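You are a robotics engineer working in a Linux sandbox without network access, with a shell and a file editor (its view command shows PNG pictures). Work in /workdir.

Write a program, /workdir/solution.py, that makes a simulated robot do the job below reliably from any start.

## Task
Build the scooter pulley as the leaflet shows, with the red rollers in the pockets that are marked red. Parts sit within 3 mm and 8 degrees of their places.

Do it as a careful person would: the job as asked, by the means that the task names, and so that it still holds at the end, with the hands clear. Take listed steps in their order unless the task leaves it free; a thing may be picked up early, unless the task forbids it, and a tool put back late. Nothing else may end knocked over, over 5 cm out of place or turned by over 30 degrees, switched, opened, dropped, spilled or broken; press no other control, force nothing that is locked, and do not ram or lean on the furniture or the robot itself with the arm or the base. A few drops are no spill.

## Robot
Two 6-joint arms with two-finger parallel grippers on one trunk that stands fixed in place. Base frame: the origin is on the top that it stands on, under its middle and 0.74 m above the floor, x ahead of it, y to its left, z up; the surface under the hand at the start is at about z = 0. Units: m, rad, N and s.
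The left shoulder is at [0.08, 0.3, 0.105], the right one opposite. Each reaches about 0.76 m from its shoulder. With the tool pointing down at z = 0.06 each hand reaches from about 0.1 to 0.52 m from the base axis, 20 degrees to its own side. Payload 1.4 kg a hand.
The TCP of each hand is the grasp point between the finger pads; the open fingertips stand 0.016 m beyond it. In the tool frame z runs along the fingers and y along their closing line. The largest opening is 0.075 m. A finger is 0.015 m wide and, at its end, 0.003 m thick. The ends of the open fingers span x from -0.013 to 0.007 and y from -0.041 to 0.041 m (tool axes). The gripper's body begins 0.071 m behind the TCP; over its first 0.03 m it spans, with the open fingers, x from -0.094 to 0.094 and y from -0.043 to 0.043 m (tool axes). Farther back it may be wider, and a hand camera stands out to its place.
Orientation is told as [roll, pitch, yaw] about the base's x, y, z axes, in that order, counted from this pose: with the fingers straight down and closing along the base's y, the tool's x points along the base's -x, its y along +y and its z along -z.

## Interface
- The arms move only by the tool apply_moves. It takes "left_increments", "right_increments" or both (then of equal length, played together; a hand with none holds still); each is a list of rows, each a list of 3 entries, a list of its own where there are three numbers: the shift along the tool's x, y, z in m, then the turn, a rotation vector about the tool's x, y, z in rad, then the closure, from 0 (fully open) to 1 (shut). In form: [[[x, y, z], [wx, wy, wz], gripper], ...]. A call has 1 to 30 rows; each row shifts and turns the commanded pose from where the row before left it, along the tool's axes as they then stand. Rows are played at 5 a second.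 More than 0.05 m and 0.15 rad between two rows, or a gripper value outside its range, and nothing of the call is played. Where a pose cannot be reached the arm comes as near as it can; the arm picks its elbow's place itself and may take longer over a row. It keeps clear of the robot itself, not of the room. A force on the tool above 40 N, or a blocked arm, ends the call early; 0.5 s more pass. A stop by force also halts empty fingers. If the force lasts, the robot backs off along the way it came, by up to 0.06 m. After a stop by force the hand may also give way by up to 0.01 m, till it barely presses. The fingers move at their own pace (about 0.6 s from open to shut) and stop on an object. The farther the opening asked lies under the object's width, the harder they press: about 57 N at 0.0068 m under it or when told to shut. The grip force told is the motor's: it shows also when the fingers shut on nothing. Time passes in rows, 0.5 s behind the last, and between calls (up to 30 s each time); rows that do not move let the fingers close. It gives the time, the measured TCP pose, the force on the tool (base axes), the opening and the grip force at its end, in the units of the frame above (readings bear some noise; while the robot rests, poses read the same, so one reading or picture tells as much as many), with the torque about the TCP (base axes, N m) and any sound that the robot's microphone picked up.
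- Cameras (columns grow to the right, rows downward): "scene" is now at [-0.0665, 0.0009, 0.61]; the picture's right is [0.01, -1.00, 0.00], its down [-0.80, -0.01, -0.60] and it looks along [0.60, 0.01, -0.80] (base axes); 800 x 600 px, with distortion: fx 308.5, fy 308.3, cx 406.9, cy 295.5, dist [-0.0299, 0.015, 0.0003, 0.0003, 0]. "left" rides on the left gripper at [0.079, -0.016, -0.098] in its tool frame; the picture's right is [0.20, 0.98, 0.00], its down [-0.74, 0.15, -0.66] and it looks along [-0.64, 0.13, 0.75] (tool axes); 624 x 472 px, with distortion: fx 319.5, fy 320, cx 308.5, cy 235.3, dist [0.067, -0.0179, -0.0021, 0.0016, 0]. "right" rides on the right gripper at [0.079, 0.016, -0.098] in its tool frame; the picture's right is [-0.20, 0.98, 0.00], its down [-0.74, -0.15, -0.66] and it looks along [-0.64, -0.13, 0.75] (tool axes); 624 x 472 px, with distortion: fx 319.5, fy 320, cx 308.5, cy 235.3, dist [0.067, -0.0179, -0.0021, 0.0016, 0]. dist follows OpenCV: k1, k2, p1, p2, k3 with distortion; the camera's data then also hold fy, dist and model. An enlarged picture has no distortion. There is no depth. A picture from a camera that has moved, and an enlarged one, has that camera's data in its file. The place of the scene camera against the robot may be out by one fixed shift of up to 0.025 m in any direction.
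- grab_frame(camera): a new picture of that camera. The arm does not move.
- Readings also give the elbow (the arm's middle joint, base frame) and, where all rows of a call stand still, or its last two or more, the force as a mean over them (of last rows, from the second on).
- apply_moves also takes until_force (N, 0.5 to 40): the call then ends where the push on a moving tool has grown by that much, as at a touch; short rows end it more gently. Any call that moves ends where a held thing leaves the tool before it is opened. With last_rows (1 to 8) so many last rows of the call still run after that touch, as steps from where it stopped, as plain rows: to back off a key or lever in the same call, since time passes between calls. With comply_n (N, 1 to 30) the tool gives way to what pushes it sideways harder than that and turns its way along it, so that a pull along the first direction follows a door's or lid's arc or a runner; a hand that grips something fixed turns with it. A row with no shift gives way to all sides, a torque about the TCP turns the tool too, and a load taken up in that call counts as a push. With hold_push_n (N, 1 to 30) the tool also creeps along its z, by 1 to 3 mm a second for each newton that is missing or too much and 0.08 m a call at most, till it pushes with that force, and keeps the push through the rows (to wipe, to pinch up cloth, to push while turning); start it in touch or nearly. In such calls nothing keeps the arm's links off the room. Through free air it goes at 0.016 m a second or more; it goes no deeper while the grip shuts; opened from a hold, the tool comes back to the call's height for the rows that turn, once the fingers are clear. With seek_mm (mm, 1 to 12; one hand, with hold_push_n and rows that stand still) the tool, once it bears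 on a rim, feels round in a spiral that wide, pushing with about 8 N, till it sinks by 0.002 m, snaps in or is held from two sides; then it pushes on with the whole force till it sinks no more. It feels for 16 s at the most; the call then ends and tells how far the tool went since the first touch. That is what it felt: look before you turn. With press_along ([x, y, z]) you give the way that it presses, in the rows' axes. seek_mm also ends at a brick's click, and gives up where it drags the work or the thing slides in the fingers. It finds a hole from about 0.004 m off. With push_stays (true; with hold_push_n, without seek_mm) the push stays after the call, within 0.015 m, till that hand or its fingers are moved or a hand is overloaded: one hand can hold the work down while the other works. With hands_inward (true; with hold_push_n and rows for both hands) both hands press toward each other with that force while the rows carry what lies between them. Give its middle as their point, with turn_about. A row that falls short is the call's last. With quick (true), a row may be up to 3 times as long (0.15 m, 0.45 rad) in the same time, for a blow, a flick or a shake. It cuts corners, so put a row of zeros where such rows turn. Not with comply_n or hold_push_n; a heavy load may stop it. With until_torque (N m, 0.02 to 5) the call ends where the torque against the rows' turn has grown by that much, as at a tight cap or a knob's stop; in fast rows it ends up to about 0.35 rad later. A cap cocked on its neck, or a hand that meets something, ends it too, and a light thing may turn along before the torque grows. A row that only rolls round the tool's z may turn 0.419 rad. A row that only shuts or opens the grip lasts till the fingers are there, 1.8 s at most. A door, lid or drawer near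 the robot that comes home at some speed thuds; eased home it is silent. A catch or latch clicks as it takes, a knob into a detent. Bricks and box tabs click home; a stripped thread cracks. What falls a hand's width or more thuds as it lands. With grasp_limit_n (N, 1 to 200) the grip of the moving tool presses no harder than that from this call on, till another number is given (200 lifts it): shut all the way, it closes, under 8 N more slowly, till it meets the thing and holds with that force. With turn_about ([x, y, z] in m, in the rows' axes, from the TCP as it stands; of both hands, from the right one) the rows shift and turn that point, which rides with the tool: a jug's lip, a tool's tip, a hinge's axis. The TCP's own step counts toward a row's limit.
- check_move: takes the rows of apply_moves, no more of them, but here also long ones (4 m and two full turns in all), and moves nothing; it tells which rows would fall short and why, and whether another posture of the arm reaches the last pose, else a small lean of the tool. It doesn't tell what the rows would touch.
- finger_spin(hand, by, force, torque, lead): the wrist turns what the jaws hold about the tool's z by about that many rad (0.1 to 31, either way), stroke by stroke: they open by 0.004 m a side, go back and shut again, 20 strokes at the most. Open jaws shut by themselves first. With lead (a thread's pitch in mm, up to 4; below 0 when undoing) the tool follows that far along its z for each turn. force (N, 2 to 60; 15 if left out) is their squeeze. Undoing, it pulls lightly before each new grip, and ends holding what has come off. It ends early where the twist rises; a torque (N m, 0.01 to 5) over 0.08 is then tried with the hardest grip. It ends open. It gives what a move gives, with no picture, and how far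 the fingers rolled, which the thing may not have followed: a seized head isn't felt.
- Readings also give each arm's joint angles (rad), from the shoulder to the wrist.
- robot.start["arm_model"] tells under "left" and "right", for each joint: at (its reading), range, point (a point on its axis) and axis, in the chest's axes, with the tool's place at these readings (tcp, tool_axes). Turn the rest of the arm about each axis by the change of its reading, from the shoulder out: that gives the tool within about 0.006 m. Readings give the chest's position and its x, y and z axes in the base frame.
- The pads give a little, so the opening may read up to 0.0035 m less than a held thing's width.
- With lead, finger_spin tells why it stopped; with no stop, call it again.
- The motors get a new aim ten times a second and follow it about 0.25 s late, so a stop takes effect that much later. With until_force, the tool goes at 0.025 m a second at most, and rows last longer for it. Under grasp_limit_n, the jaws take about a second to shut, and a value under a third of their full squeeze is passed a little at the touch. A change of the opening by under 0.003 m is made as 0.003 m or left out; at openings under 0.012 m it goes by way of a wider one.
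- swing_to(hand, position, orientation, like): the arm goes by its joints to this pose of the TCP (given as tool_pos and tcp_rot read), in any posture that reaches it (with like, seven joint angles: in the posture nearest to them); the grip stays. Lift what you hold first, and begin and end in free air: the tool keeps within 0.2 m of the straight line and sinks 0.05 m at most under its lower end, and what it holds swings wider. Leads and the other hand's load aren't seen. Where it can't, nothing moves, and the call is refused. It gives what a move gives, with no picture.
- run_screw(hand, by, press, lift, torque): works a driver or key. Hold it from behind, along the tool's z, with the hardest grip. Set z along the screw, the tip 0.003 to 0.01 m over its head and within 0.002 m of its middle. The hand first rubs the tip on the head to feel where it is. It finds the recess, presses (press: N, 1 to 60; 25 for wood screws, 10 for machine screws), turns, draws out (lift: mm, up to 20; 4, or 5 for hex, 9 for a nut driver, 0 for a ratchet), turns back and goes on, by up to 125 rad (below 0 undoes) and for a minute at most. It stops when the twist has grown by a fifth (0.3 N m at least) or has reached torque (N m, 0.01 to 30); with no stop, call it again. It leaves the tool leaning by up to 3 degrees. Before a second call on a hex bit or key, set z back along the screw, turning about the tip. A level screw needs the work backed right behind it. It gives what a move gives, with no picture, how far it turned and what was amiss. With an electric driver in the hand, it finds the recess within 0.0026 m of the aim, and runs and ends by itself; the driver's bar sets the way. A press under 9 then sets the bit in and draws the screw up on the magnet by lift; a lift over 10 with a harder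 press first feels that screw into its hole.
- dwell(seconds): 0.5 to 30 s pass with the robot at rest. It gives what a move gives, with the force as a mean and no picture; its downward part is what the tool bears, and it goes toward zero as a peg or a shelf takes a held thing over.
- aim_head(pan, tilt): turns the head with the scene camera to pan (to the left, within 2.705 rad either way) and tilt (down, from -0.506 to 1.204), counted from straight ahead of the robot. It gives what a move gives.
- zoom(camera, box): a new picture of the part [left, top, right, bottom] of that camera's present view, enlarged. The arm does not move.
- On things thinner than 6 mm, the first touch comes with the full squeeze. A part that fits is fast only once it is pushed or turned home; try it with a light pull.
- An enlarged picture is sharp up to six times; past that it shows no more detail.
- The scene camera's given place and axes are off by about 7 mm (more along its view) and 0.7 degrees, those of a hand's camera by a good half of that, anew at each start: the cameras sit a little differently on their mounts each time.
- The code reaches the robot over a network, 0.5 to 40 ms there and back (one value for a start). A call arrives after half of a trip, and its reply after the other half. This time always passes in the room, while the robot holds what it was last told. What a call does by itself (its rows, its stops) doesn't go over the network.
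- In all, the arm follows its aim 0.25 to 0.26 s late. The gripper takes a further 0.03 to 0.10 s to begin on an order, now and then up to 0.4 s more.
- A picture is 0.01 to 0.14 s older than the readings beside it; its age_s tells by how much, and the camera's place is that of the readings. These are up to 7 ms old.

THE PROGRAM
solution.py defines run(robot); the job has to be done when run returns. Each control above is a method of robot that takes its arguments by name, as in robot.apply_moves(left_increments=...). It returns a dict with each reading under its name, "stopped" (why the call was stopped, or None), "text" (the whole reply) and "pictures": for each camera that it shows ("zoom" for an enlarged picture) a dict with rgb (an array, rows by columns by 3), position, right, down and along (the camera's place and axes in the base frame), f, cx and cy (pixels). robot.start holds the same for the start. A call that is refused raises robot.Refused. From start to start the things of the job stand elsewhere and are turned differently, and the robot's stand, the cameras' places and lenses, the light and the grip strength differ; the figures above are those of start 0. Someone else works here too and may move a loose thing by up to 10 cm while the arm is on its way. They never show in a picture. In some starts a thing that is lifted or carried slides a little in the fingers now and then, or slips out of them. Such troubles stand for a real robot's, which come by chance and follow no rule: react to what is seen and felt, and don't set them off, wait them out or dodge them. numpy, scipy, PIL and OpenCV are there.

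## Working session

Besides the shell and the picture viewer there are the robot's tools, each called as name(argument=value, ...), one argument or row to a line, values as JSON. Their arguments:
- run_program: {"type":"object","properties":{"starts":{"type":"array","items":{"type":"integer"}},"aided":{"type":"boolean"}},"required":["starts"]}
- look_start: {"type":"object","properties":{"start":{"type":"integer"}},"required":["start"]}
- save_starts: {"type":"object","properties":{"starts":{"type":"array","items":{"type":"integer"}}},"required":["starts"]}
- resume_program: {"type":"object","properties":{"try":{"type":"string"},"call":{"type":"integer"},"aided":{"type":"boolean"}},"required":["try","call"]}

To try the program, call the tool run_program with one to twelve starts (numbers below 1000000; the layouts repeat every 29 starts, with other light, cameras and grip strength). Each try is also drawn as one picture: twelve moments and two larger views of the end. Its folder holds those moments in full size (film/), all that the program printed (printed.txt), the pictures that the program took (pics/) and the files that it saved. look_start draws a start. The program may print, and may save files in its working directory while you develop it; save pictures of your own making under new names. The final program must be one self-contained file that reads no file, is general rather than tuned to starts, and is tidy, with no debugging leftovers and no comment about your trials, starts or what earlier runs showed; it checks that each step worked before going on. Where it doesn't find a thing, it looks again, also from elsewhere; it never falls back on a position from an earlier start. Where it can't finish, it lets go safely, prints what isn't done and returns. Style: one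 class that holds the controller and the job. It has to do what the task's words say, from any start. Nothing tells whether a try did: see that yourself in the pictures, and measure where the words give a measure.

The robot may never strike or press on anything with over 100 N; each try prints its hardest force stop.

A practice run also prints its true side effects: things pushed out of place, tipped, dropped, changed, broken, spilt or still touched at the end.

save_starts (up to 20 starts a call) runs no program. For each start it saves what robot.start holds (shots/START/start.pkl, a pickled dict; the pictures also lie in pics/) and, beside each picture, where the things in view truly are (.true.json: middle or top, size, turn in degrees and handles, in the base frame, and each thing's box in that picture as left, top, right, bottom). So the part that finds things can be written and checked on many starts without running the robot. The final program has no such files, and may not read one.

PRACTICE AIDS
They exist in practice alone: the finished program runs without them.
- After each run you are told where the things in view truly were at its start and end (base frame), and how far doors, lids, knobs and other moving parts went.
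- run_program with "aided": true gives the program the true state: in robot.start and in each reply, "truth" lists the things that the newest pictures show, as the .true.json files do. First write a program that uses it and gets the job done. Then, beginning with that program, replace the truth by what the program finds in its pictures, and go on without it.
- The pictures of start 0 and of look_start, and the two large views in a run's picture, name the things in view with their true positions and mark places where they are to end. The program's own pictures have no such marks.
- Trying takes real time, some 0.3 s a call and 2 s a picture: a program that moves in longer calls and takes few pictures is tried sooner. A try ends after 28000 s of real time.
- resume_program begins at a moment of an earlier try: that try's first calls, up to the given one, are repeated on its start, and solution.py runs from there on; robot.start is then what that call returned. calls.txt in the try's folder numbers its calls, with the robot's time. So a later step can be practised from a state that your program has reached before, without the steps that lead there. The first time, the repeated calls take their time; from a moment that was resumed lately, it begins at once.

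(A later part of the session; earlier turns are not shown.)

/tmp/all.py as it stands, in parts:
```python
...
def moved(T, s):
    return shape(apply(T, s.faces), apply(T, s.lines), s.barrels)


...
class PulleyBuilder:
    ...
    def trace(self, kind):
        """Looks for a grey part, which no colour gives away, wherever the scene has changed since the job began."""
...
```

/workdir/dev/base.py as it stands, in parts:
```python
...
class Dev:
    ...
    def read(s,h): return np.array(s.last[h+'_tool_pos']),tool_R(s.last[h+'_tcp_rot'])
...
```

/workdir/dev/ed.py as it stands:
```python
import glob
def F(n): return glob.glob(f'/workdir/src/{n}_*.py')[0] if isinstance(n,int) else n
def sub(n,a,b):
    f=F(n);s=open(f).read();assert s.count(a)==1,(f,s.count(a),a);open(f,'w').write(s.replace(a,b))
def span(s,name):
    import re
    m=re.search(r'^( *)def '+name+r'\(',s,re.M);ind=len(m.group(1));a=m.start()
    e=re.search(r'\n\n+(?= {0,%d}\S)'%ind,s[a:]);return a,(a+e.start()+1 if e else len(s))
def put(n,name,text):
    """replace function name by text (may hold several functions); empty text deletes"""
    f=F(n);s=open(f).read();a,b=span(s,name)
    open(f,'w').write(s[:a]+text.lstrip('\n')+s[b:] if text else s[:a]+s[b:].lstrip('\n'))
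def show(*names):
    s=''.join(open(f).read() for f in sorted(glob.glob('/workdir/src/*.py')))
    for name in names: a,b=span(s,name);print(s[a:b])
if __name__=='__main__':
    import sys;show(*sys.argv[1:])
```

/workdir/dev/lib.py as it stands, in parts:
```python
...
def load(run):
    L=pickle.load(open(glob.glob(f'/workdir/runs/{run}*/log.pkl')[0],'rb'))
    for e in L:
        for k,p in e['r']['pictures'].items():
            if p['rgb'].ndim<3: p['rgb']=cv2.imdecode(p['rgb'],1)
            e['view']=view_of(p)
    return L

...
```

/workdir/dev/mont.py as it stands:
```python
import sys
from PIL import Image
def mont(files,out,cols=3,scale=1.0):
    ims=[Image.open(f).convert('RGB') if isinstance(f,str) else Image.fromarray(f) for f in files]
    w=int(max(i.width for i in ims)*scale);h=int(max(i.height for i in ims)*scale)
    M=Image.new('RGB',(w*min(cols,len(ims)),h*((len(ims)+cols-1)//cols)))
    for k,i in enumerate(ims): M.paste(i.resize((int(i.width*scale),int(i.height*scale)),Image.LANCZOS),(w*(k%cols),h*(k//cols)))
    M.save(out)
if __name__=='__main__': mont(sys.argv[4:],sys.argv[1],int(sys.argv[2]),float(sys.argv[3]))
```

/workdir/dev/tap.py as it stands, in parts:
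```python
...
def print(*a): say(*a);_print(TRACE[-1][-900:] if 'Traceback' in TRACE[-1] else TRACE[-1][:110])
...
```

```bash
cd /workdir
cat dev/tap.py; ls runs | tail -20; cat dev/tr.sh; cat dev/t_shoez.py; cat dev/t_true.py
```

```text
# ---- development tap
import pickle, time, traceback
np.set_printoptions(precision=2,suppress=True,linewidth=200)
LOG=[];FITS=[]
class Tap:
    def __init__(s,robot):
        s._r=robot;s.start=robot.start;s.Refused=robot.Refused;s.n=0;s._keep('start',{},robot.start)
    def _keep(s,name,kw,r):
        rr={k:v for k,v in r.items() if k!='pictures'};rr['pictures']={}
        for k,p in r['pictures'].items():
            p['call']=s.n
            rr['pictures'][k]={**p,'rgb':cv2.imencode('.jpg',p['rgb'][...,::-1],[cv2.IMWRITE_JPEG_QUALITY,95,cv2.IMWRITE_JPEG_SAMPLING_FACTOR,cv2.IMWRITE_JPEG_SAMPLING_FACTOR_444])[1]}
        LOG.append(dict(name=name,kw=kw,r=rr))
    def __getattr__(s,name):
        def f(**kw):
            s.n+=1
            try: r=getattr(s._r,name)(**kw)
            except s.Refused as e: print(f'[{s.n}] REFUSED',name,str(e)[:200]);LOG.append(dict(name=name,kw=kw,r=None));raise
            s._keep(name,kw,r)
            odd=[l for l in r['text'].split('\n') if not l.startswith(('clock','left_','right_','chest','head pan','left joints allow','right joints allow','stops so far'))]
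            if name not in('zoom','grab_frame') and (odd or r['stopped']): say('ROBOT',name,odd)
            return r
        return f
_view_of=view_of
def view_of(p):
    v=_view_of(p);v.call=p.get('call');return v
TRACE=[];_print=print
def say(*a): TRACE.append(f'[{len(LOG)-1}] '+' '.join(str(round(float(x),2) if isinstance(x,(float,np.floating)) else x) for x in a))
def print(*a): say(*a);_print(TRACE[-1][-900:] if 'Traceback' in TRACE[-1] else TRACE[-1][:110])
def note(tag,view,name,seen,**more): FITS.append(dict(tag=tag,call=view.call,name=name,seen=seen,camera=view.camera,screens=view.screens.astype(np.float32)[:40 if tag=='rate' else None],**more))
def tapped(robot,job):
    try: job(Tap(robot))
    except Exception: print(traceback.format_exc())
    finally: open('trace.txt','w').write('\n'.join(TRACE)+'\n');pickle.dump((LOG,FITS),open('log2.pkl','wb'))
_rate=rate
def rate(view,kind,fit):
    f=_rate(view,kind,fit)
    if view.size[0]<700 and f.length: note('rate',view,kind.name,f.seen,q=f.quality,share=f.share)
    return f
MM=np.array([1e3]*3+[57.3]*3)

def after(name):
    def deco(g):
        f=getattr(PulleyBuilder,name)
        def w(self,*a,**k):
            r=f(self,*a,**k);g(self,r,*a,**k);return r
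        setattr(PulleyBuilder,name,w)
    return deco
D=Record(place=None,target=None,q=0,sq=0)
def r1(x): return str((np.asarray(x)).round(1).tolist()).replace(' ','')
def pl(b):
    p=b.plate();return '' if not p else 'plate '+r1(off_seat(p.seat,p.seat.home,p.T)*MM)+' notch '+r1(notch_offset(p.T,D.place)*1e3)
@after('see_sheave')
def _(b,f,view,*a): note('see',view,'sheave',f.seen,q=f.share,share=f.share);D.sq=f.share;D.view=view
@after('see_load')
def _(b,f,arm,view): note('load',view,arm.held.kind.name,f.seen,q=f.quality);D.q=f.quality
@after('pick')
def _(b,r,plan): D.t0=plan.arm.held.T;say('== picked',plan.part.kind.name,plan.arm.name,'' if plan.arm.held.fits else 'RELAY','cost',plan.cost,'gap',b.gap(plan.arm)*1e3,'at',r1(D.t0[:3,3]*1e3),'t',b.state['clock'])
@after('choose_seat')
def _(b,r,arm): D.place,D.target=r
@after('look_in_hand')
def _(b,r,arm):
    T=arm.held.T;say('  miss',r1(off_seat(D.place,D.target,b.carried_pose(arm))*MM),'q',D.sq,D.q,'held',r1(np.r_[(T-D.t0)[:3,3],rotvec(T[:3,:3]@D.t0[:3,:3].T)]*MM),'SLID'*(arm.held.taken is not D.t0),pl(b))
@after('lower')
def _(b,r,arm,place,target,*a): say('  lower',r,r1(off_seat(place,target,b.carried_pose(arm))*MM),b.state[arm.name+'_contact_force'])
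@after('inspect')
def _(b,T,arm,place,*a,**k):
    if T is None: return say('  seat None')
    qs=[f['q'] for f in FITS if f['tag']=='rate' and f['call']==D.view.call]
    note('seat',D.view,place.kind.name,inv(D.view.camera)@b.sheave@T,q=max(qs));say('  seat',seated(place,T),r1(off_seat(place,place.home,T)*MM),D.sq,np.round(qs,2),pl(b))
@after('survey')
def _(b,r): say('survey',' '.join(f'{p.kind.name[:3]}{getattr(p,"quality",0):.2f}' for p in b.lying))
def run(robot): tapped(robot,lambda r:PulleyBuilder(r).build())

@after('skim')
def _(b,w,arm,*a):
    if w is None: say('  noskim')
def where(b,p): return f'{p.kind.name[:3]}{getattr(p,"quality",0):.2f}'+r1((inv(b.sheave)@p.T)[:3,3]*1e3)+f'/{np.degrees(np.arccos(np.clip(p.T[2,2],-1,1))):.0f}'
@after('search')
def _(b,r,kind): say('search',*[where(b,p) for p in b.at_hand(kind)])
@after('sight')
def _(b,r,arm,part): part.quality=max(f['q'] for f in FITS if f['tag']=='rate' and f['call']==len(LOG)-1);say('sight',where(b,part))
@after('follow_board')
def _(b,r,pull): print('drew board',r1(pull*1e3),'now',r1(b.board[:2,3]*1e3),np.degrees(yaw_of(b.board)))
_haul=PulleyBuilder.haul
def haul(b,arm,way,length):
    p=apply(b.tool(arm),FINGERTIP);n=len(LOG)
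    try: _haul(b,arm,way,length)
    finally:
        for e in LOG[n-1:]: say('  haul',r1((apply(tool_at(arm,told_angles(e['r'],arm.name)),FINGERTIP)-p)*1e3),e['r'][arm.name+'_contact_force'],e['r'][arm.name+'_finger_gap']*1e3)
PulleyBuilder.haul=haul
@after('found_seated')
def _(b,r,kind):
    if r: print('found seated')
D.bias=0
@after('land')
def _(b,r,arm,*a,**k):
    if np.abs(arm.bias).max()>max(D.bias,0.02): D.bias=np.abs(arm.bias).max();say('  bias',r1(arm.bias*1e3))
031_start39
031_start40
031_start41
031_start42
032_start31
032_start35
032_start43
032_start44
033_start30
033_start43
033_start45
033_start46
033_start47
033_start48
033_start49
033_start50
033_start52
033_start55
033_start58
033_start59
#!/bin/sh
# tr.sh run start from to
awk -v a=$3 -v b=$4 '{n=substr($1,2)+0} n>=a&&n<=b' /workdir/runs/0$1_start$2/trace.txt | sed 's/ held.*plate/ plate/' | cut -c1-170
exec(open('/workdir/dev/lib.py').read())
import re,collections
tab=collections.defaultdict(list)
for f in sorted(glob.glob('/workdir/runs/0[23]*_*/trace.txt')):
    name=f.split('/')[-2]
    if int(name[:3])<29: continue
    L,F=pickle.load(open(f.replace('trace.txt','log2.pkl'),'rb'))
    kind=None
    for l in open(f):
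        if '== picked' in l: kind=l.split()[3];cost=float(l.split('cost ')[1].split()[0])
        if ' miss ' in l and kind=='guide' and 'notch' in l:
            n=int(l[1:].split(']')[0]);m=[float(x) for x in l.split('[')[2].split(']')[0].split(',')]
            risen=float(l.split('notch [')[1].split(']')[0].split(',')[2])
            t=L[n]['r'].get('truth')
            if m[2]>43 or not t: continue
            ld=[g for g in F if g['call']==n and g['tag']=='load'][0];se=[g for g in F if g['call']==n and g['tag']=='see'][0]
            p=(ld['camera']@ld['seen'])[:3,3]-(se['camera']@se['seen'])[:3,3]
            sh=[x for x in t if 'sheave' in x['name']];pl=[x for x in t if 'plate' in x['name']];ss=[x for x in t if 'shoe' in x['name']]
            if not(sh and pl and ss): continue
            s=min(ss,key=lambda x:np.linalg.norm((np.array(x['centre'])-sh[0]['centre'])[:2]-p[:2]))
            z=s['centre'][2]*1e3-15
            tab[round(z-min(risen,0))].append((round(m[2]-min(risen,0),1),name[1:3]+name[9:],n))
for k in sorted(tab):
    v=sorted(tab[k]);print(k,len(v),'low',v[:4],'med',v[len(v)//2][0],'high',v[-2:])
# t_true.py run start from to : true poses (sheave frame) of the highest shoe and the plate in each picture
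exec(open('/workdir/dev/lib.py').read())
np.set_printoptions(precision=1,suppress=True,linewidth=200)
L,F=load2(*sys.argv[1:3])
for n in range(int(sys.argv[3]),int(sys.argv[4])):
    r=L[n]['r']
    if L[n]['name']!='zoom' or not r.get('truth'): continue
    t=r['truth'];sh=[x for x in t if 'sheave' in x['name']]
    if not sh: continue
    sh=sh[0];c=np.array(sh['centre']);R=rz(-np.radians(sh['yaw']))
    out=[]
    for x in t:
        p=R@(np.array(x['centre'])-c)*1e3
        if 'shoe' in x['name'] and np.hypot(*p[:2])<60: out.append('shoe r%.1f a%.1f z%.1f y%.0f t%.0f'%(np.hypot(*p[:2]),np.degrees(np.arctan2(p[1],p[0])),x['centre'][2]*1e3-15,(x['yaw']-sh['yaw'])%360,x.get('tilt',0)))
        if 'plate' in x['name']: out.append('plate %s z%.1f y%.0f t%.0f'%(p[:2],x['centre'][2]*1e3-15,(x['yaw']-sh['yaw'])%120,x.get('tilt',0)))
    print(n,sh['yaw'],' | '.join(out))
```

```bash
cd /workdir && cat > dev/t_slide.py <<'EOF'
# one line per slide_down call: pushes made, the notch at the first and last look, outcome
import glob,re,sys
for f in sorted(glob.glob('/workdir/runs/0[3-9]*_*/trace.txt')):
    name=f.split('/')[-2]
    if int(name[:3])<int(sys.argv[1]): continue
    kind=None;seq=[];out=[]
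    for l in open(f):
        if '== picked' in l:
            kind=l.split()[3];seq=[]
            if kind=='ramp': out.append('| P')
            if kind=='guide': out.append('|')
        if kind!='guide': continue
        if ' miss ' in l and 'notch' in l:
            m=[float(x) for x in l.split('[')[2].split(']')[0].split(',')]
            nt=[float(x) for x in l.split('notch [')[1].split(']')[0].split(',')]
            if m[2]<47: seq.append((m,nt))
            else: pre=nt
        if ' lower ' in l:
            ok='True' in l
            if seq: out.append('%s%d(%.1f,%.1f)%.1f'%('+' if ok else 'X',len(seq),pre[0],pre[1],seq[-1][0][2]-min(seq[-1][1][2],0)))
            seq=[]
        if ' seat ' in l and 'True' not in l: out.append('BAD')
    print(name[1:3],name[9:],' '.join(out))
EOF
python dev/t_slide.py 30
```

```text
30 27 | P | P | X9(0.7,-0.3)37.5 +1(0.4,0.6)36.1 | +1(-0.0,-0.1)35.8 | | +7(-0.3,0.7)36.1
30 30 | P | P | X3(-0.6,1.8)38.9 +7(-0.6,1.4)35.3 | | +1(0.4,-0.7)35.2 | | X3(-0.7,2.1)38.8 BAD | BAD | | P
30 51 | P | +1(-0.3,0.3)34.8 | | +1(0.0,0.4)33.8 | | +2(0.2,0.3)35.0
30 53 | P | +1(-0.1,0.2)35.2 | +1(0.1,-0.9)34.9 | | +1(0.0,-0.2)34.0
30 57 | P | +1(-0.0,-0.3)34.7 | +1(-0.1,0.7)34.0 | +1(0.3,0.5)34.0
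30 83 | P | P | +2(-0.4,-0.4)36.1 | | +1(0.5,0.3)35.0 | | +1(-0.1,-0.3)34.5
31 31 
31 32 | P | P | +6(-0.3,0.1)34.8 | +4(-0.0,-1.9)33.9 | | +3(0.9,-0.4)33.5
31 33 | P | +5(0.0,-0.2)36.1 | +3(0.6,1.1)34.9 | +3(0.1,0.0)35.4
31 34 | P | +1(0.1,-0.2)34.8 | +2(-0.2,-1.1)35.0 | | +1(0.5,-0.8)35.7
31 35 | P | P | P | P | P | P
31 36 | P | +1(0.0,-0.2)33.9 | +4(0.0,0.2)34.9 | | +1(0.5,0.4)34.4
31 37 | P | +3(0.2,0.5)34.2 | +1(-0.0,-0.5)34.8 | +2(0.1,0.2)35.4
31 38 | P | +2(0.0,0.4)35.1 | +5(0.0,1.4)34.1 | +3(-0.4,0.6)34.8
31 39 | P | +1(-0.2,0.1)34.1 | +1(0.1,0.5)35.5 | +1(0.4,0.2)35.0
31 40 | P | +1(-0.6,-0.1)35.6 | +2(0.6,1.1)34.7 | | +2(0.4,-0.5)34.2
31 41 | P | +1(0.1,0.7)34.1 | +2(-0.3,-0.8)34.0 | X6(0.6,-0.4)38.7 X6(0.4,-0.9)38.8 X6(0.3,0.2)39.1 | P | +2(-0.1,0.2)34.5
31 42 | P | +1(0.4,0.3)34.9 | +1(0.2,-1.4)34.4 | | +3(-0.1,-0.2)34.0
32 31 | P
32 35 | P | +1(0.0,0.0)36.9 BAD BAD | +4(-0.7,-0.0)34.7 | +1(0.7,-0.5)35.5 | +1(0.3,-1.1)34.0
32 43 
32 44 | P | P | +1(-0.3,-0.5)35.6 | +2(0.0,0.5)35.2 | +1(0.2,0.7)34.8
33 30 | P | P | X6(-0.5,-0.7)39.8 +1(-0.8,-0.5)35.7 | | +2(0.7,-0.5)34.4 | | +1(-0.1,-1.2)36.2
33 43 | P | P | P | +7(0.3,-0.4)36.7 BAD | | X6(2.6,-2.1)39.1 X6(1.5,-0.1)38.8 X6(1.5,0.2)38.5 | P | +1(-0.6,-0.3)34.7 | +2(-0.4,1.1)35.6 | | +1(0.4,0.0)33.9
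33 45 | P | +1(0.3,0.0)34.8 | +1(-0.3,-0.0)34.7 | | +1(-0.1,0.0)36.0
33 46 | P | +1(-0.4,0.2)35.1 | X6(1.2,0.1)38.8 X6(0.9,0.3)39.0 X6(1.3,0.1)39.0 | P | +3(0.1,0.0)35.4 | +2(-0.1,0.9)35.2
33 47 | P | +2(0.3,-0.1)34.3 | +1(-0.0,-0.3)35.0 | | +2(0.1,0.3)34.5
33 48 | P | +1(-0.4,-0.4)34.8 | +4(0.6,-0.0)35.3 | | +1(0.0,0.0)34.9
33 49 | P | +1(0.4,0.4)34.2 | +1(-0.1,0.1)35.3 | +3(0.3,-0.3)33.8
33 50 | P | +1(0.0,0.1)34.4 | +3(0.0,-0.3)35.4 | | +3(0.1,0.5)33.5
33 52 | P | +1(-0.1,0.5)35.6 | +1(0.2,0.2)34.6 | | +2(0.2,-0.1)34.0
33 58 | P | +1(0.1,0.1)35.7 | +2(-0.1,-0.2)35.3 | +2(-0.5,-0.4)34.0
33 59 | P | P | X8(0.8,-0.9)38.8 X7(1.2,0.0)38.8 X6(1.6,0.0)38.9 | P | +1(0.2,-0.0)34.1 | +3(-0.1,-0.3)34.5 | | +3(0.2,-1.5)34.5
```

```bash
cd /workdir && grep -n "guide" runs/032_start35/trace.txt | head -3; awk '/picked guide/{c++} c==1' runs/032_start35/trace.txt | sed 's/ held.*plate/ plate/' | cut -c1-190; echo; awk '/picked guide/{c++} c==3' runs/031_start41/trace.txt | sed 's/ held.*plate/ plate/' | cut -c1-190 | head -40
```

```text
104:[402] == picked guide shoe left  cost 0.17 gap 15.1 at [-6.0,0.0,14.0] t 678.1
112:[426] == picked guide shoe left  cost 0.24 gap 15.1 at [-4.8,0.0,13.9] t 712.6
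122:[458] == picked guide shoe left  cost 0.47 gap 15.1 at [-5.3,0.0,15.4] t 761.0
[402] == picked guide shoe left  cost 0.17 gap 15.1 at [-6.0,0.0,14.0] t 678.1
[406]   miss [-2.4,0.9,69.9,-0.1,-1.8,0.3] q 0.71 0.69 plate [-0.0,0.1,28.6,0.0,0.1,0.0] notch [-0.0,-0.0,0.1]
[408]   miss [-0.4,-0.1,52.1,-0.4,0.7,-0.1] q 0.74 0.82 plate [-0.1,0.0,28.5,-0.1,0.1,0.1] notch [0.0,0.0,0.0]
[412]   miss [4.0,0.5,36.4,0.0,-0.1,0.2] q 0.74 0.84 plate [0.4,-0.5,29.9,2.0,-1.9,0.4] notch [0.2,0.9,-0.5]
[412]   lower True [4.0,0.5,36.4,0.0,-0.1,0.2] [1.0, -0.1, 5.2]
[417]   seat False [2.9,0.3,37.5,-3.5,-0.7,0.4] 0.74 [0.78 0.78 0.78 0.78 0.78 0.86 0.86 0.86 0.87] plate [1.0,0.3,28.6,-0.1,-0.1,-0.4] notch [-0.7,0.4,0.1]
[420]   seat False [3.3,0.5,36.8,-3.5,-0.8,0.6] 0.75 [0.78 0.78 0.78 0.78 0.78 0.87 0.86 0.85 0.86] plate [1.0,0.3,28.7,0.2,-0.0,-0.5] notch [-0.8,0.3,0.0]
[424] sight gui0.90[0.4,-39.2,36.9]/4

[281] == picked guide shoe left  cost 0.93 gap 15.1 at [-6.1,0.0,14.2] t 479.4
[284]   miss [-0.2,0.2,69.5,0.1,2.1,0.2] q 0.77 0.83 plate [-0.5,-0.3,28.4,-0.2,-0.0,-0.1] notch [0.6,-0.4,0.0]
[287]   miss [-0.4,0.3,53.9,-0.0,0.3,-0.1] q 0.78 0.85 plate [-0.6,-0.3,28.4,-0.1,0.0,-0.1] notch [0.6,-0.4,0.0]
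[291]   miss [3.9,0.1,37.3,-0.2,-2.5,0.6] q 0.75 0.81 plate [-0.1,-0.4,28.7,2.3,-1.0,0.5] notch [0.4,0.5,-1.6]
[295]   miss [3.8,0.8,35.4,0.4,0.9,-0.0] q 0.76 0.83 plate [-0.1,-0.3,28.6,1.6,-1.0,0.7] notch [0.3,0.5,-1.3]
[299]   miss [3.6,-0.1,37.3,0.1,0.2,0.2] q 0.76 0.82 plate [-0.1,-0.4,28.7,1.9,-1.1,0.7] notch [0.4,0.6,-1.4]
[303]   miss [3.1,-0.1,37.5,0.2,1.3,-0.2] q 0.77 0.84 plate [-0.2,-0.5,28.7,2.0,-1.2,0.8] notch [0.4,0.6,-1.4]
[307]   miss [3.6,0.7,35.7,-0.1,3.0,-0.6] q 0.78 0.82 plate [-0.2,-0.4,28.6,1.9,-0.7,0.4] notch [0.5,0.3,-1.3]
[311]   miss [4.1,0.6,37.0,-0.3,-1.8,-1.0] q 0.77 0.83 plate [-0.5,-0.4,28.7,2.6,-0.9,-0.4] notch [0.6,-0.5,-1.7]
[312]   lower False [1.3,0.3,42.6,0.0,-0.1,-0.0] [-1.9, 1.5, -0.2]
[315]   miss [-0.1,-0.0,52.5,0.2,2.4,-0.0] q 0.7 0.84 plate [-0.6,-0.1,28.4,-0.1,-0.1,-0.6] notch [0.4,-0.9,-0.1]
[319]   miss [4.3,-0.0,35.3,0.5,-1.9,0.1] q 0.74 0.8 plate [-0.5,-0.3,28.6,2.1,-1.0,-0.4] notch [0.5,-0.6,-1.6]
[323]   miss [3.7,-0.1,35.6,0.5,0.5,0.4] q 0.76 0.82 plate [-0.3,-0.1,28.6,1.6,-1.0,-0.1] notch [0.2,-0.3,-1.3]
[327]   miss [3.8,-0.2,35.5,0.5,3.1,0.2] q 0.76 0.83 plate [-0.3,-0.1,28.6,1.8,-1.0,-0.0] notch [0.2,-0.2,-1.3]
[331]   miss [3.0,-0.2,36.1,0.5,-1.5,0.5] q 0.76 0.85 plate [-0.2,-0.2,28.6,2.0,-1.1,0.5] notch [0.2,0.3,-1.5]
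[335]   miss [4.0,-0.1,37.1,0.4,2.8,0.3] q 0.77 0.81 plate [-0.2,-0.2,28.7,2.0,-1.2,0.7] notch [0.2,0.5,-1.4]
[339]   miss [3.9,0.1,37.2,-0.0,-2.2,-0.1] q 0.73 0.82 plate [-0.2,-0.5,28.7,2.3,-1.1,0.7] notch [0.5,0.6,-1.6]
[340]   lower False [3.3,2.0,45.6,-0.0,-0.7,0.2] [-1.5, 0.2, -0.9]
[344]   miss [-0.6,-0.2,52.3,0.3,2.4,0.3] q 0.74 0.84 plate [-0.2,-0.3,28.4,-0.1,-0.0,0.4] notch [0.3,0.2,-0.1]
[349]   miss [3.4,0.5,36.2,0.1,-1.5,-0.5] q 0.76 0.82 plate [-0.2,-0.5,28.6,1.7,-0.9,0.8] notch [0.5,0.6,-1.3]
[353]   miss [3.8,0.6,35.5,0.2,0.4,0.0] q 0.78 0.84 plate [-0.2,-0.5,28.6,1.7,-1.0,0.7] notch [0.5,0.6,-1.3]
[357]   miss [3.6,0.6,35.8,0.2,3.3,-0.4] q 0.77 0.83 plate [0.1,0.2,28.6,1.7,-1.0,0.2] notch [-0.2,0.1,-1.2]
[361]   miss [2.8,0.4,36.5,-0.0,-1.8,-0.3] q 0.78 0.82 plate [0.1,0.2,28.7,2.0,-0.8,0.2] notch [-0.2,0.1,-1.3]
[365]   miss [3.5,0.6,35.6,0.4,3.6,0.3] q 0.78 0.82 plate [0.0,0.2,28.6,1.9,-1.2,0.4] notch [-0.2,0.2,-1.5]
[369]   miss [3.8,0.1,37.4,0.9,-2.1,0.0] q 0.74 0.82 plate [0.1,-0.0,28.7,2.3,-1.2,0.8] notch [-0.1,0.7,-1.7]
[370]   lower False [1.7,0.3,44.2,0.4,-0.0,-0.3] [2.0, 0.0, -0.2]
[377] Setback: the guide shoe does not go into its seat
[381] sight ram0.67[2.3,3.1,34.1]/1
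[383] == picked ramp plate left  cost 0.32 gap 25.0 at [-5.2,-0.0,21.7] t 653.8
[384]   miss [0.9,-0.8,28.3,-0.2,0.1,0.2] q 0.8 0.72 held [-3.3,-0.3,5.4,1.0,-1.2,-0.3]  
[388]   miss [0.5,-0.2,28.3,-0.1,-0.0,-0.2] q 0.8 0.71 held [-3.4,-0.2,5.4,1.0,-1.6,-0.3] SLID 
[390]   miss [-0.1,-0.0,28.3,-0.1,-0.0,0.2] q 0.8 0.71 held [-3.4,-0.3,5.5,0.9,-1.6,-0.4] SLID 
[395]   seat True [-0.1,0.0,28.2,-0.2,-0.0,0.8] 0.79 [0.69 0.69 0.52] 
[399] sight gui0.93[-6.5,-106.4,6.5]/0
```

```bash
cd /workdir && cat > dev/t_slide2.py <<'EOF'
# shoes that went in at the first push: height, tip, and how the notch moved
import glob,re,sys
import numpy as np
rows=[]
for f in sorted(glob.glob('/workdir/runs/0[2-9]*_*/trace.txt')):
    name=f.split('/')[-2]
    if int(name[:3])<int(sys.argv[1]): continue
    kind=None;seq=[];n=0
    for l in open(f):
        if '== picked' in l:
            kind=l.split()[3];seq=[];pre=None
        if kind!='guide': continue
        if 'notch' not in l: continue
        nt=[float(x) for x in l.split('notch [')[1].split(']')[0].split(',')]
        m=[float(x) for x in l.split('[')[2].split(']')[0].split(',')]
        if ' miss ' in l:
            if m[2]<47: seq.append((m,nt,l.split()[0]))
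            elif not seq: pre=nt
        if ' seat True' in l and seq:
            n+=1
            rows.append((n,len(seq),seq[0][0][2],seq[0][1][2],seq[0][0][0],seq[0][0][1],pre[0],pre[1],nt[0]-pre[0],nt[1]-pre[1],name[1:3]+'/'+name[9:]+seq[0][2]));seq=[]
for r in sorted(rows,key=lambda r:(min(r[1],3),r[2])):
    print('#%d pushes %d h%.1f risen%.1f at(%.1f,%.1f) notch(%.1f,%.1f) moved(%.1f,%.1f) %s'%r)
EOF
python dev/t_slide2.py 30
```

```text
#1 pushes 1 h32.9 risen-1.2 at(3.3,0.3) notch(0.2,-0.0) moved(-0.2,0.1) 33/59[513]
#3 pushes 1 h33.3 risen-0.7 at(3.4,0.2) notch(0.3,0.5) moved(0.0,-0.2) 30/57[280]
#1 pushes 1 h33.4 risen-0.5 at(3.4,0.3) notch(0.0,-0.2) moved(-0.6,-0.2) 31/36[251]
#3 pushes 1 h33.4 risen-0.5 at(3.5,0.1) notch(0.4,0.0) moved(-0.2,-0.6) 33/43[580]
#1 pushes 1 h33.7 risen-0.4 at(2.6,-0.4) notch(-0.2,0.1) moved(-0.3,-0.1) 31/39[230]
#2 pushes 1 h33.8 risen0.1 at(3.2,0.3) notch(0.0,0.4) moved(-0.3,-0.2) 30/51[254]
#2 pushes 1 h33.8 risen-0.2 at(3.4,0.2) notch(-0.1,0.7) moved(-0.2,-0.3) 30/57[258]
#3 pushes 1 h33.8 risen-0.6 at(3.3,0.1) notch(0.5,0.4) moved(-0.1,-0.3) 31/36[324]
#1 pushes 1 h33.8 risen-0.3 at(3.1,0.2) notch(0.1,0.7) moved(-0.5,-0.3) 31/41[241]
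#3 pushes 1 h33.8 risen-0.2 at(3.4,-0.5) notch(0.3,-1.1) moved(-0.1,0.4) 32/35[489]
#1 pushes 1 h33.9 risen-0.8 at(2.5,-0.4) notch(-0.6,-0.3) moved(0.1,0.0) 33/43[511]
#1 pushes 1 h33.9 risen-0.5 at(3.4,0.2) notch(0.0,0.1) moved(0.0,-0.3) 33/50[241]
#2 pushes 1 h34.0 risen-0.9 at(2.8,-0.2) notch(0.1,-0.9) moved(-0.1,0.5) 30/53[266]
#3 pushes 1 h34.0 risen0.1 at(2.9,-0.4) notch(0.0,-0.2) moved(-0.1,-0.1) 30/53[303]
#2 pushes 1 h34.1 risen-0.9 at(2.5,0.5) notch(0.5,0.3) moved(-0.1,0.1) 30/83[452]
#1 pushes 1 h34.1 risen-0.8 at(2.0,-0.4) notch(0.4,0.3) moved(-0.3,-0.8) 31/42[236]
#1 pushes 1 h34.1 risen-0.1 at(2.8,0.1) notch(0.4,0.4) moved(-0.2,0.0) 33/49[221]
#1 pushes 1 h34.2 risen-0.6 at(3.2,0.0) notch(-0.3,0.3) moved(-0.1,-0.1) 30/51[217]
#1 pushes 1 h34.2 risen-0.5 at(2.6,-0.2) notch(-0.0,-0.3) moved(0.1,0.5) 30/57[238]
#2 pushes 1 h34.2 risen-0.2 at(2.4,-0.3) notch(0.2,-1.4) moved(-0.1,0.9) 31/42[260]
#3 pushes 1 h34.3 risen-0.2 at(3.3,-0.3) notch(-0.1,-0.3) moved(-0.5,0.4) 30/83[491]
#3 pushes 1 h34.3 risen-0.5 at(2.8,0.1) notch(0.2,0.7) moved(-0.4,-1.0) 32/44[441]
#2 pushes 1 h34.4 risen-0.8 at(2.9,-0.2) notch(0.4,-0.7) moved(-0.1,0.3) 30/30[465]
#1 pushes 1 h34.4 risen-0.8 at(3.4,0.2) notch(-0.1,0.2) moved(-0.2,-0.9) 30/53[241]
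#1 pushes 1 h34.4 risen-0.4 at(3.4,0.3) notch(0.1,-0.2) moved(-0.5,-0.4) 31/34[234]
#2 pushes 1 h34.4 risen-0.3 at(2.2,0.6) notch(-0.3,-0.0) moved(-0.2,-0.3) 33/45[247]
#1 pushes 1 h34.4 risen-0.4 at(2.6,-0.4) notch(-0.4,-0.4) moved(-0.1,0.2) 33/48[284]
#3 pushes 1 h34.5 risen-0.5 at(3.5,0.0) notch(0.4,0.2) moved(0.3,-0.1) 31/39[276]
#3 pushes 1 h34.6 risen-0.3 at(3.5,-0.4) notch(0.0,0.0) moved(0.1,-0.2) 33/48[352]
#2 pushes 1 h34.6 risen0.1 at(2.7,-0.1) notch(0.2,0.2) moved(0.0,-0.1) 33/52[245]
#2 pushes 1 h34.7 risen-0.8 at(1.9,0.1) notch(0.1,0.5) moved(-0.4,-0.4) 31/39[253]
#2 pushes 1 h34.8 risen0.1 at(3.7,-0.1) notch(-0.0,-0.5) moved(-0.3,0.5) 31/37[268]
#1 pushes 1 h34.8 risen0.2 at(2.9,0.2) notch(0.3,0.0) moved(-0.1,0.1) 33/45[220]
#1 pushes 1 h35.0 risen-0.1 at(2.4,-0.5) notch(-0.4,0.2) moved(-0.3,-0.7) 33/46[306]
#2 pushes 1 h35.0 risen0.4 at(2.8,-0.3) notch(-0.0,-0.3) moved(-0.2,0.1) 33/47[275]
#1 pushes 1 h35.0 risen-0.6 at(3.4,0.2) notch(-0.1,0.5) moved(-0.2,-0.3) 33/52[223]
#1 pushes 1 h35.0 risen-0.7 at(3.4,0.1) notch(0.1,0.1) moved(0.1,-0.7) 33/58[218]
#2 pushes 1 h35.3 risen0.0 at(2.7,-0.3) notch(-0.1,0.1) moved(-0.3,-0.6) 33/49[246]
#1 pushes 1 h35.4 risen-0.2 at(2.6,-0.4) notch(-0.6,-0.1) moved(-0.3,0.5) 31/40[236]
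#3 pushes 1 h35.4 risen-0.8 at(3.1,-0.4) notch(-0.1,-1.2) moved(-0.5,0.9) 33/30[548]
#2 pushes 1 h35.5 risen0.1 at(3.3,-0.2) notch(0.7,-0.5) moved(-0.4,0.2) 32/35[468]
#1 pushes 1 h35.6 risen0.3 at(3.4,-0.1) notch(-0.3,-0.5) moved(0.0,0.5) 32/44[390]
#3 pushes 1 h35.7 risen0.1 at(4.4,-0.1) notch(0.5,-0.8) moved(-0.4,1.1) 31/34[305]
#2 pushes 1 h35.8 risen-0.0 at(3.7,0.1) notch(-0.0,-0.1) moved(-0.2,0.8) 30/27[636]
#3 pushes 1 h36.0 risen0.1 at(2.3,-0.5) notch(-0.1,0.0) moved(0.0,0.0) 33/45[286]
#1 pushes 2 h37.0 risen-0.4 at(2.2,0.1) notch(-0.4,-0.4) moved(-0.3,0.9) 30/83[411]
#3 pushes 2 h37.2 risen-1.0 at(2.9,0.5) notch(-0.5,-0.4) moved(0.0,0.1) 33/58[298]
#3 pushes 2 h37.4 risen-1.2 at(3.4,-0.1) notch(-0.1,0.2) moved(0.2,0.5) 31/41[411]
#2 pushes 2 h37.4 risen-1.3 at(2.9,0.4) notch(0.7,-0.5) moved(-0.1,0.5) 33/30[489]
#3 pushes 2 h37.5 risen-1.3 at(3.1,0.2) notch(-0.1,0.9) moved(-0.5,-0.2) 33/46[493]
#3 pushes 2 h37.6 risen-1.0 at(3.7,-0.3) notch(0.2,0.3) moved(-0.4,-0.2) 30/51[291]
#2 pushes 2 h37.6 risen-1.0 at(2.9,-0.4) notch(-0.2,-1.1) moved(-0.8,0.8) 31/34[262]
#2 pushes 2 h37.6 risen-1.3 at(3.5,-0.2) notch(-0.4,1.1) moved(0.0,-1.3) 33/43[535]
#2 pushes 2 h37.8 risen-1.2 at(3.0,-0.2) notch(0.0,0.5) moved(-0.3,0.0) 32/44[414]
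#3 pushes 2 h37.8 risen-1.1 at(3.2,-0.4) notch(0.1,0.3) moved(-0.8,-0.3) 33/47[311]
#3 pushes 2 h37.8 risen-0.9 at(3.5,0.2) notch(0.2,-0.1) moved(-0.5,-0.3) 33/52[280]
#3 pushes 2 h38.1 risen-1.4 at(2.9,-0.2) notch(0.1,0.2) moved(0.0,0.3) 31/37[290]
#1 pushes 2 h38.1 risen-1.4 at(3.6,-0.3) notch(0.0,0.4) moved(-0.4,0.0) 31/38[340]
#2 pushes 2 h38.1 risen-0.6 at(3.4,-0.4) notch(-0.3,-0.8) moved(-0.3,0.1) 31/41[264]
#1 pushes 2 h38.2 risen-0.7 at(3.5,0.2) notch(0.3,-0.1) moved(-0.4,0.0) 33/47[249]
#3 pushes 2 h38.3 risen-1.0 at(3.6,0.2) notch(0.4,-0.5) moved(-0.3,0.2) 31/40[300]
#2 pushes 2 h38.5 risen-1.1 at(2.5,0.2) notch(0.6,1.1) moved(-0.5,-1.1) 31/40[261]
#2 pushes 2 h38.5 risen-0.8 at(3.0,-0.3) notch(-0.1,-0.2) moved(0.1,0.5) 33/58[242]
#1 pushes 5 h35.8 risen-0.8 at(3.6,-0.2) notch(0.0,-0.2) moved(0.4,-0.5) 31/33[211]
#3 pushes 7 h36.6 risen-1.1 at(3.8,0.2) notch(-0.3,0.7) moved(-0.5,-1.7) 30/27[675]
#2 pushes 4 h37.2 risen-0.9 at(2.9,-0.5) notch(-0.0,-1.9) moved(-0.7,3.6) 31/32[343]
#1 pushes 4 h37.3 risen0.1 at(2.9,0.1) notch(-0.7,-0.0) moved(0.0,-0.5) 32/35[435]
#3 pushes 3 h37.5 risen-0.5 at(2.9,0.1) notch(0.1,0.0) moved(-0.5,1.4) 31/33[277]
#3 pushes 3 h37.5 risen-1.2 at(4.0,0.1) notch(0.3,-0.3) moved(-0.5,1.2) 33/49[267]
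#2 pushes 3 h37.5 risen-1.2 at(3.5,-0.3) notch(0.0,-0.3) moved(-0.3,0.1) 33/50[265]
#1 pushes 3 h37.8 risen-1.3 at(3.6,0.2) notch(0.2,0.5) moved(-0.3,-0.9) 31/37[228]
#2 pushes 4 h37.8 risen-1.6 at(2.6,-0.4) notch(0.6,-0.0) moved(-0.2,-0.4) 33/48[305]
#3 pushes 3 h38.0 risen-1.2 at(3.0,-0.3) notch(0.9,-0.4) moved(-0.5,0.6) 31/32[393]
#2 pushes 4 h38.1 risen-0.8 at(3.2,-0.1) notch(0.0,0.2) moved(-0.7,-0.5) 31/36[276]
#3 pushes 3 h38.1 risen-0.7 at(3.5,0.1) notch(0.1,0.5) moved(-0.4,-2.0) 33/50[309]
#2 pushes 3 h38.2 risen-0.9 at(2.6,0.4) notch(0.6,1.1) moved(-0.9,-1.0) 31/33[244]
#2 pushes 5 h38.2 risen-0.6 at(3.4,0.1) notch(0.0,1.4) moved(-0.0,-1.3) 31/38[378]
#2 pushes 3 h38.2 risen-0.8 at(3.5,0.2) notch(0.1,0.0) moved(0.2,0.4) 33/46[463]
#3 pushes 3 h38.3 risen-0.5 at(3.5,0.2) notch(-0.1,-0.2) moved(-0.1,-1.0) 31/42[294]
#3 pushes 3 h38.5 risen-0.9 at(2.7,0.3) notch(-0.4,0.6) moved(-0.5,-0.5) 31/38[415]
#2 pushes 3 h38.5 risen-1.1 at(2.8,-0.2) notch(-0.1,-0.3) moved(-1.3,0.4) 33/59[544]
#3 pushes 3 h38.6 risen-0.9 at(3.4,-0.2) notch(0.2,-1.5) moved(-0.3,2.3) 33/59[594]
#1 pushes 10 h38.8 risen-0.5 at(1.4,-0.2) notch(0.7,-0.3) moved(-0.5,0.4) 30/27[545]
#1 pushes 10 h38.9 risen-0.6 at(3.4,-0.2) notch(-0.2,-0.4) moved(0.0,0.9) 30/30[390]
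#1 pushes 7 h38.9 risen-1.3 at(3.3,-0.1) notch(-0.5,-0.7) moved(-0.3,0.4) 33/30[422]
#1 pushes 6 h39.2 risen-0.5 at(2.7,-0.1) notch(-0.3,0.1) moved(-1.0,0.5) 31/32[287]
```

```bash
cd /workdir && cat > dev/t_slide3.py <<'EOF'
# pushes that were followed by a deeper push: what they showed, the truth, and what came of it
exec(open('/workdir/dev/lib.py').read())
for f in sorted(glob.glob('/workdir/runs/0[3-9]*_*/trace.txt')):
    name=f.split('/')[-2]
    L,F=pickle.load(open(f.replace('trace.txt','log2.pkl'),'rb'))
    kind=None;last=None
    def tt(n):
        t=L[n]['r'].get('truth') or []
        p=[x for x in t if 'plate' in x['name']]
        return '%.1f'%(p[0]['centre'][2]*1e3-50.5) if p else '?'
    for l in open(f):
        if '== picked' in l: kind=l.split()[3];last=None
        if kind!='guide' or ' miss ' not in l or 'notch' not in l: continue
        n=int(l[1:].split(']')[0])
        nt=[float(x) for x in l.split('notch [')[1].split(']')[0].split(',')]
        m=[float(x) for x in l.split('[')[2].split(']')[0].split(',')]
        if last and n-last[0]==2 and last[1][2]<47:
            print(name[1:3],name[9:],last[0],'h',last[1][2],'r',last[2][2],'rise',tt(last[0]),'off %.1f'%(last[2][1]-last[1][1]),'->',m[2],nt[2],tt(n))
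        last=(n,m,nt)
EOF
python dev/t_slide3.py
```

```text
30 27 549 h 39.4 r -0.3 rise 0.5 off 0.3 -> 38.4 -0.7 0.5
30 27 559 h 37.1 r 0.2 rise 0.5 off -0.1 -> 36.7 0.1 0.5
30 27 561 h 36.7 r 0.1 rise 0.5 off 0.0 -> 36.2 -0.8 0.5
30 27 679 h 36.7 r -0.7 rise 0.5 off -0.3 -> 35.7 -1.5 0.5
30 27 685 h 35.9 r -0.7 rise 0.5 off -0.8 -> 36.1 -0.7 0.5
30 27 687 h 36.1 r -0.7 rise 0.5 off -1.0 -> 35.7 -0.7 0.5
30 30 390 h 38.9 r -0.6 rise 0.5 off 1.2 -> 38.6 -0.9 0.5
30 30 392 h 38.6 r -0.9 rise 0.5 off 1.2 -> 38.3 -0.6 0.5
30 30 411 h 38.3 r -0.6 rise 0.5 off 1.5 -> 38.3 -0.7 0.5
30 30 413 h 38.3 r -0.7 rise 0.5 off 1.3 -> 38.2 -0.7 0.5
30 30 419 h 38.0 r -0.4 rise 0.5 off 0.5 -> 38.0 -0.4 0.5
30 30 421 h 38.0 r -0.4 rise 0.5 off 0.6 -> 38.0 -0.4 0.5
30 30 509 h 38.6 r 0.8 rise 0.5 off -1.6 -> 39.0 0.4 0.5
30 30 511 h 39.0 r 0.4 rise 0.5 off -1.5 -> 38.8 0.3 0.5
30 83 411 h 37.0 r -0.4 rise 0.5 off -0.3 -> 35.2 -0.9 0.5
31 33 211 h 35.8 r -0.8 rise 0.5 off 0.0 -> 35.5 -1.0 1.5
31 33 217 h 35.6 r -0.9 rise 0.5 off -0.3 -> 35.7 -0.8 0.5
31 33 219 h 35.7 r -0.8 rise 0.5 off -0.2 -> 34.9 -1.2 2.5
31 33 277 h 37.5 r -0.5 rise 0.5 off -0.2 -> 36.7 -1.0 2.5
31 42 294 h 38.3 r -0.5 rise 0.5 off -1.1 -> 37.9 -0.8 2.5
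33 43 288 h 38.2 r -0.7 rise 0.5 off -1.0 -> 37.6 -1.0 2.5
33 43 294 h 37.9 r -0.7 rise 0.5 off 1.1 -> 37.7 -0.7 0.5
33 43 300 h 37.8 r -0.7 rise 0.5 off 2.0 -> 36.6 -1.0 4.5
33 43 302 h 36.6 r -1.0 rise 4.5 off 1.9 -> 35.7 -1.0 6.5
33 59 386 h 38.5 r -0.2 rise 0.5 off -0.4 -> 37.6 -1.1 0.5
33 59 392 h 38.8 r -0.1 rise 0.5 off 0.0 -> 37.6 -1.2 0.5
33 59 422 h 38.6 r -0.2 rise 0.5 off 0.2 -> 37.6 -1.2 0.5
33 59 594 h 38.6 r -0.9 rise 0.5 off -0.8 -> 38.7 -1.1 0.5
```

```bash
cd /workdir && cat > dev/t_slide4.py <<'EOF'
# the plate's fit quality during pushes, relative to the look before them, against the true rise of its middle
exec(open('/workdir/dev/lib.py').read())
import collections
tab=collections.defaultdict(list)
for f in sorted(glob.glob('/workdir/runs/0[3-9]*_*/trace.txt')):
    name=f.split('/')[-2]
    L,F=pickle.load(open(f.replace('trace.txt','log2.pkl'),'rb'))
    Q=collections.defaultdict(float)
    for g in F:
        if g['tag']=='rate' and g['name']=='ramp plate': Q[g['call']]=max(Q[g['call']],g['q'])
    kind=None
    for l in open(f):
        if '== picked' in l: kind=l.split()[3]
        if kind!='guide' or ' miss ' not in l or 'notch' not in l: continue
        n=int(l[1:].split(']')[0])
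        nt=[float(x) for x in l.split('notch [')[1].split(']')[0].split(',')]
        m=[float(x) for x in l.split('[')[2].split(']')[0].split(',')]
        if m[2]>47: q0=Q[n];continue
        p=[x for x in L[n]['r'].get('truth') or [] if 'plate' in x['name']]
        if p: tab[round(p[0]['centre'][2]*1e3-51)].append((round(float(Q[n]/q0),2),round(float(Q[n]),2),round(m[2]-min(nt[2],0),1),name[1:3]+'/'+name[9:],n))
for k in sorted(tab):
    v=sorted(tab[k]);print(k,len(v),v[:12] if k==0 else v)
EOF
python dev/t_slide4.py
```

```text
0 247 [(0.73, 0.57, 38.6, '30/30', 509), (0.74, 0.57, 38.8, '30/30', 513), (0.74, 0.57, 39.0, '30/30', 511), (0.77, 0.61, 35.2, '30/53', 241), (0.78, 0.63, 36.4, '30/27', 689), (0.79, 0.58, 34.5, '30/83', 491), (0.79, 0.62, 39.8, '30/30', 524), (0.79, 0.63, 36.8, '30/27', 687), (0.79, 0.64, 36.1, '30/27', 693), (0.79, 0.64, 36.6, '30/27', 685), (0.79, 0.64, 37.4, '30/27', 679), (0.8, 0.64, 37.7, '30/27', 675)]
1 15 [(0.93, 0.68, 38.0, '31/32', 351), (0.93, 0.7, 37.3, '32/35', 435), (0.93, 0.7, 37.6, '32/35', 443), (0.95, 0.72, 36.9, '32/35', 412), (0.95, 0.72, 37.3, '32/35', 439), (0.95, 0.73, 36.1, '30/27', 605), (0.98, 0.74, 38.7, '33/52', 280), (1.0, 0.7, 38.8, '33/46', 327), (1.0, 0.73, 39.4, '33/48', 305), (1.0, 0.8, 39.6, '33/59', 548), (1.01, 0.73, 39.1, '31/37', 232), (1.01, 0.81, 39.7, '31/32', 287), (1.02, 0.73, 38.4, '33/49', 271), (1.02, 0.75, 38.9, '31/38', 382), (1.04, 0.73, 36.5, '31/33', 213)]
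2 8 [(0.91, 0.62, 38.6, '33/43', 290), (0.93, 0.66, 38.7, '31/42', 296), (0.95, 0.69, 39.1, '31/37', 228), (0.95, 0.7, 38.7, '31/38', 386), (0.95, 0.7, 38.9, '31/38', 390), (0.96, 0.71, 39.5, '31/38', 340), (0.96, 0.72, 37.7, '31/33', 279), (0.98, 0.69, 36.1, '31/33', 221)]
4 1 [(0.75, 0.51, 37.6, '33/43', 302)]
6 1 [(0.69, 0.47, 36.7, '33/43', 304)]
```

```bash
cd /workdir && cat dev/lib.py | head -40; python dev/ed.py level_prior fit_in_room favourite rate levelled
```

```text
import numpy as np, cv2, pickle, json, sys, glob, os
from types import SimpleNamespace as Record
from scipy.spatial.transform import Rotation
from PIL import Image
np.set_printoptions(precision=4,suppress=True,linewidth=200)
PIXEL_MIDDLE=0.5; EDGE_NOISE=2.0
open('/tmp/all.py','w').write(''.join(open(_f).read() for _f in sorted(glob.glob('/workdir/src/*.py'))));exec(compile(open('/tmp/all.py').read(),'/tmp/all.py','exec'))
exec(open('/workdir/dev/mont.py').read().split("if __name__")[0])
def draw(view,s,T,img=None,col=(0,255,0),screens=None,step=0.0004,up=1):
    img=cv2.resize(view.rgb,None,fx=up,fy=up,interpolation=cv2.INTER_CUBIC) if img is None else img
    p,a=seen_outline(view,s,T,screens,step)
    for u,v in (project(view,apply(T,p))+.5)*up-.5: img[int(round(v)),int(round(u))]=col
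    return img
def shape_fit(build,par,free,views,poses,spreads=(0.0015,0.001,0.0006,0.0004,0.00025,0.00018),screens=None,prior=None,sd=1.0,step=0.0006,group=None,extra=None):
    """joint fit of shape parameters (mm) and poses"""
    par=dict(par);poses=list(poses);n=len(free);p0=dict(par);T0=list(poses)
    group=group or list(range(len(views)));extra=extra or [{}]*len(views)
    prior=loose(0.02,0.2) if prior is None else prior
    for spread in spreads:
      for rep in range(2):
        data=[]
        for i,v in enumerate(views):
            T=poses[group[i]]
            if i==0 or extra[i]!=extra[i-1]: s=build(**par,**extra[i]); ds=[build(**{**par,k:par[k]+1e-3},**extra[i]) for k in free]
            sigma=max(spread*v.f[0]/T[2,3],0.7);blur=1.0 if sigma<2.2 else 1.6 if sigma<5 else 3.0
            eye=inv(T)[:3,3]
            def alll(s):
                return np.concatenate([s.lines] + [line for profile in s.barrels for line in silhouette(profile, eye)])
            L=alll(s);ln=np.linalg.norm(L[:,1]-L[:,0],axis=1);ends=np.cumsum(ln);at=np.arange(step/2,ends[-1],step);j=np.searchsorted(ends,at);t=((ends[j]-at)/ln[j])[:,None]
            P=lambda L:L[j,1]*(1-t)+L[j,0]*t
            pts=P(L);al=unit(L[j,1]-L[j,0]);there=apply(T,pts)
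            k=inside(v,project(v,there),4)&(np.linalg.norm(np.cross(unit(there),al@T[:3,:3].T),axis=1)>0.25)
            k[k]=~hidden(there[k],apply(T,s.faces))
            if screens is not None and screens[i] is not None: k[k]=~hidden(there[k],screens[i])
            px,nm=pixels_and_normals(v,T,pts[k],al[k]);a,w=edge_peaks(v,blur,px,nm,3.5*sigma)
            J=np.zeros((k.sum(),n+6*len(poses)))
            for m,d in enumerate(ds): J[:,m]=((project(v,apply(T,P(alll(d))[k]))-px)*nm).sum(1)/1e-3
            for m,d in enumerate(1e-5*np.eye(6)): J[:,n+6*group[i]+m]=((project(v,apply(nudge(T,d),pts[k]))-px)*nm).sum(1)/1e-5
            data.append((J,a,w,np.full(len(J),sigma)))
        J,a,w0,sg=[np.concatenate(x) for x in zip(*data)]
def level_prior(T, shift=0.01, height=0.002, tilt=0.01, yaw=0.3):
    """Information, for nudges of T (room's axes), that it stays on its level."""
    turn = np.kron(np.eye(2), T[:3, :3])
    return turn.T @ loose([shift, shift, height], [tilt, tilt, yaw]) @ turn

def fit_in_room(view, s, T, prior, coarse=0.0012):
    """fit_pose for a pose in the room's axes; the result also holds the pose in the camera's axes."""
    seen = inv(view.camera) @ T
    step = max(0.0008, 1.5 * seen[2, 3] / view.f[0])
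    fit = fit_pose(view, s, seen, prior, view.screens, np.geomspace(coarse, 0.00022, 4 + (coarse > 0.0015)), step)
    fit.seen, fit.T = fit.T, view.camera @ fit.T
    return fit

def favourite(fits, lead=1.1):
    """The first of the fits, unless another is better by that factor."""
    best = max(fits, key=lambda fit: fit.quality)
    return best if best.quality > lead * fits[0].quality else fits[0]

def rate(view, kind, fit):
    """Gives a fit its quality: from its edges, and from its colour or else from how much of it shows and is new."""
    fit.quality = fit.share * min(fit.length / (6 * kind.size), 1)
    if kind.colour and fit.length:
        fit.quality = np.sqrt(fit.share) * colour_match(view, kind, fit.seen) ** 2
    elif view.changes:
        body = painted(view.changes, apply(fit.seen, kind.shape.faces))
        fit.quality *= min(1.4 * (body * view.changes.mask).sum() / max(body.sum(), 1), 1)
    return fit

def levelled(T, z):
    return pose(rz(yaw_of(T)), [T[0, 3], T[1, 3], z])
```

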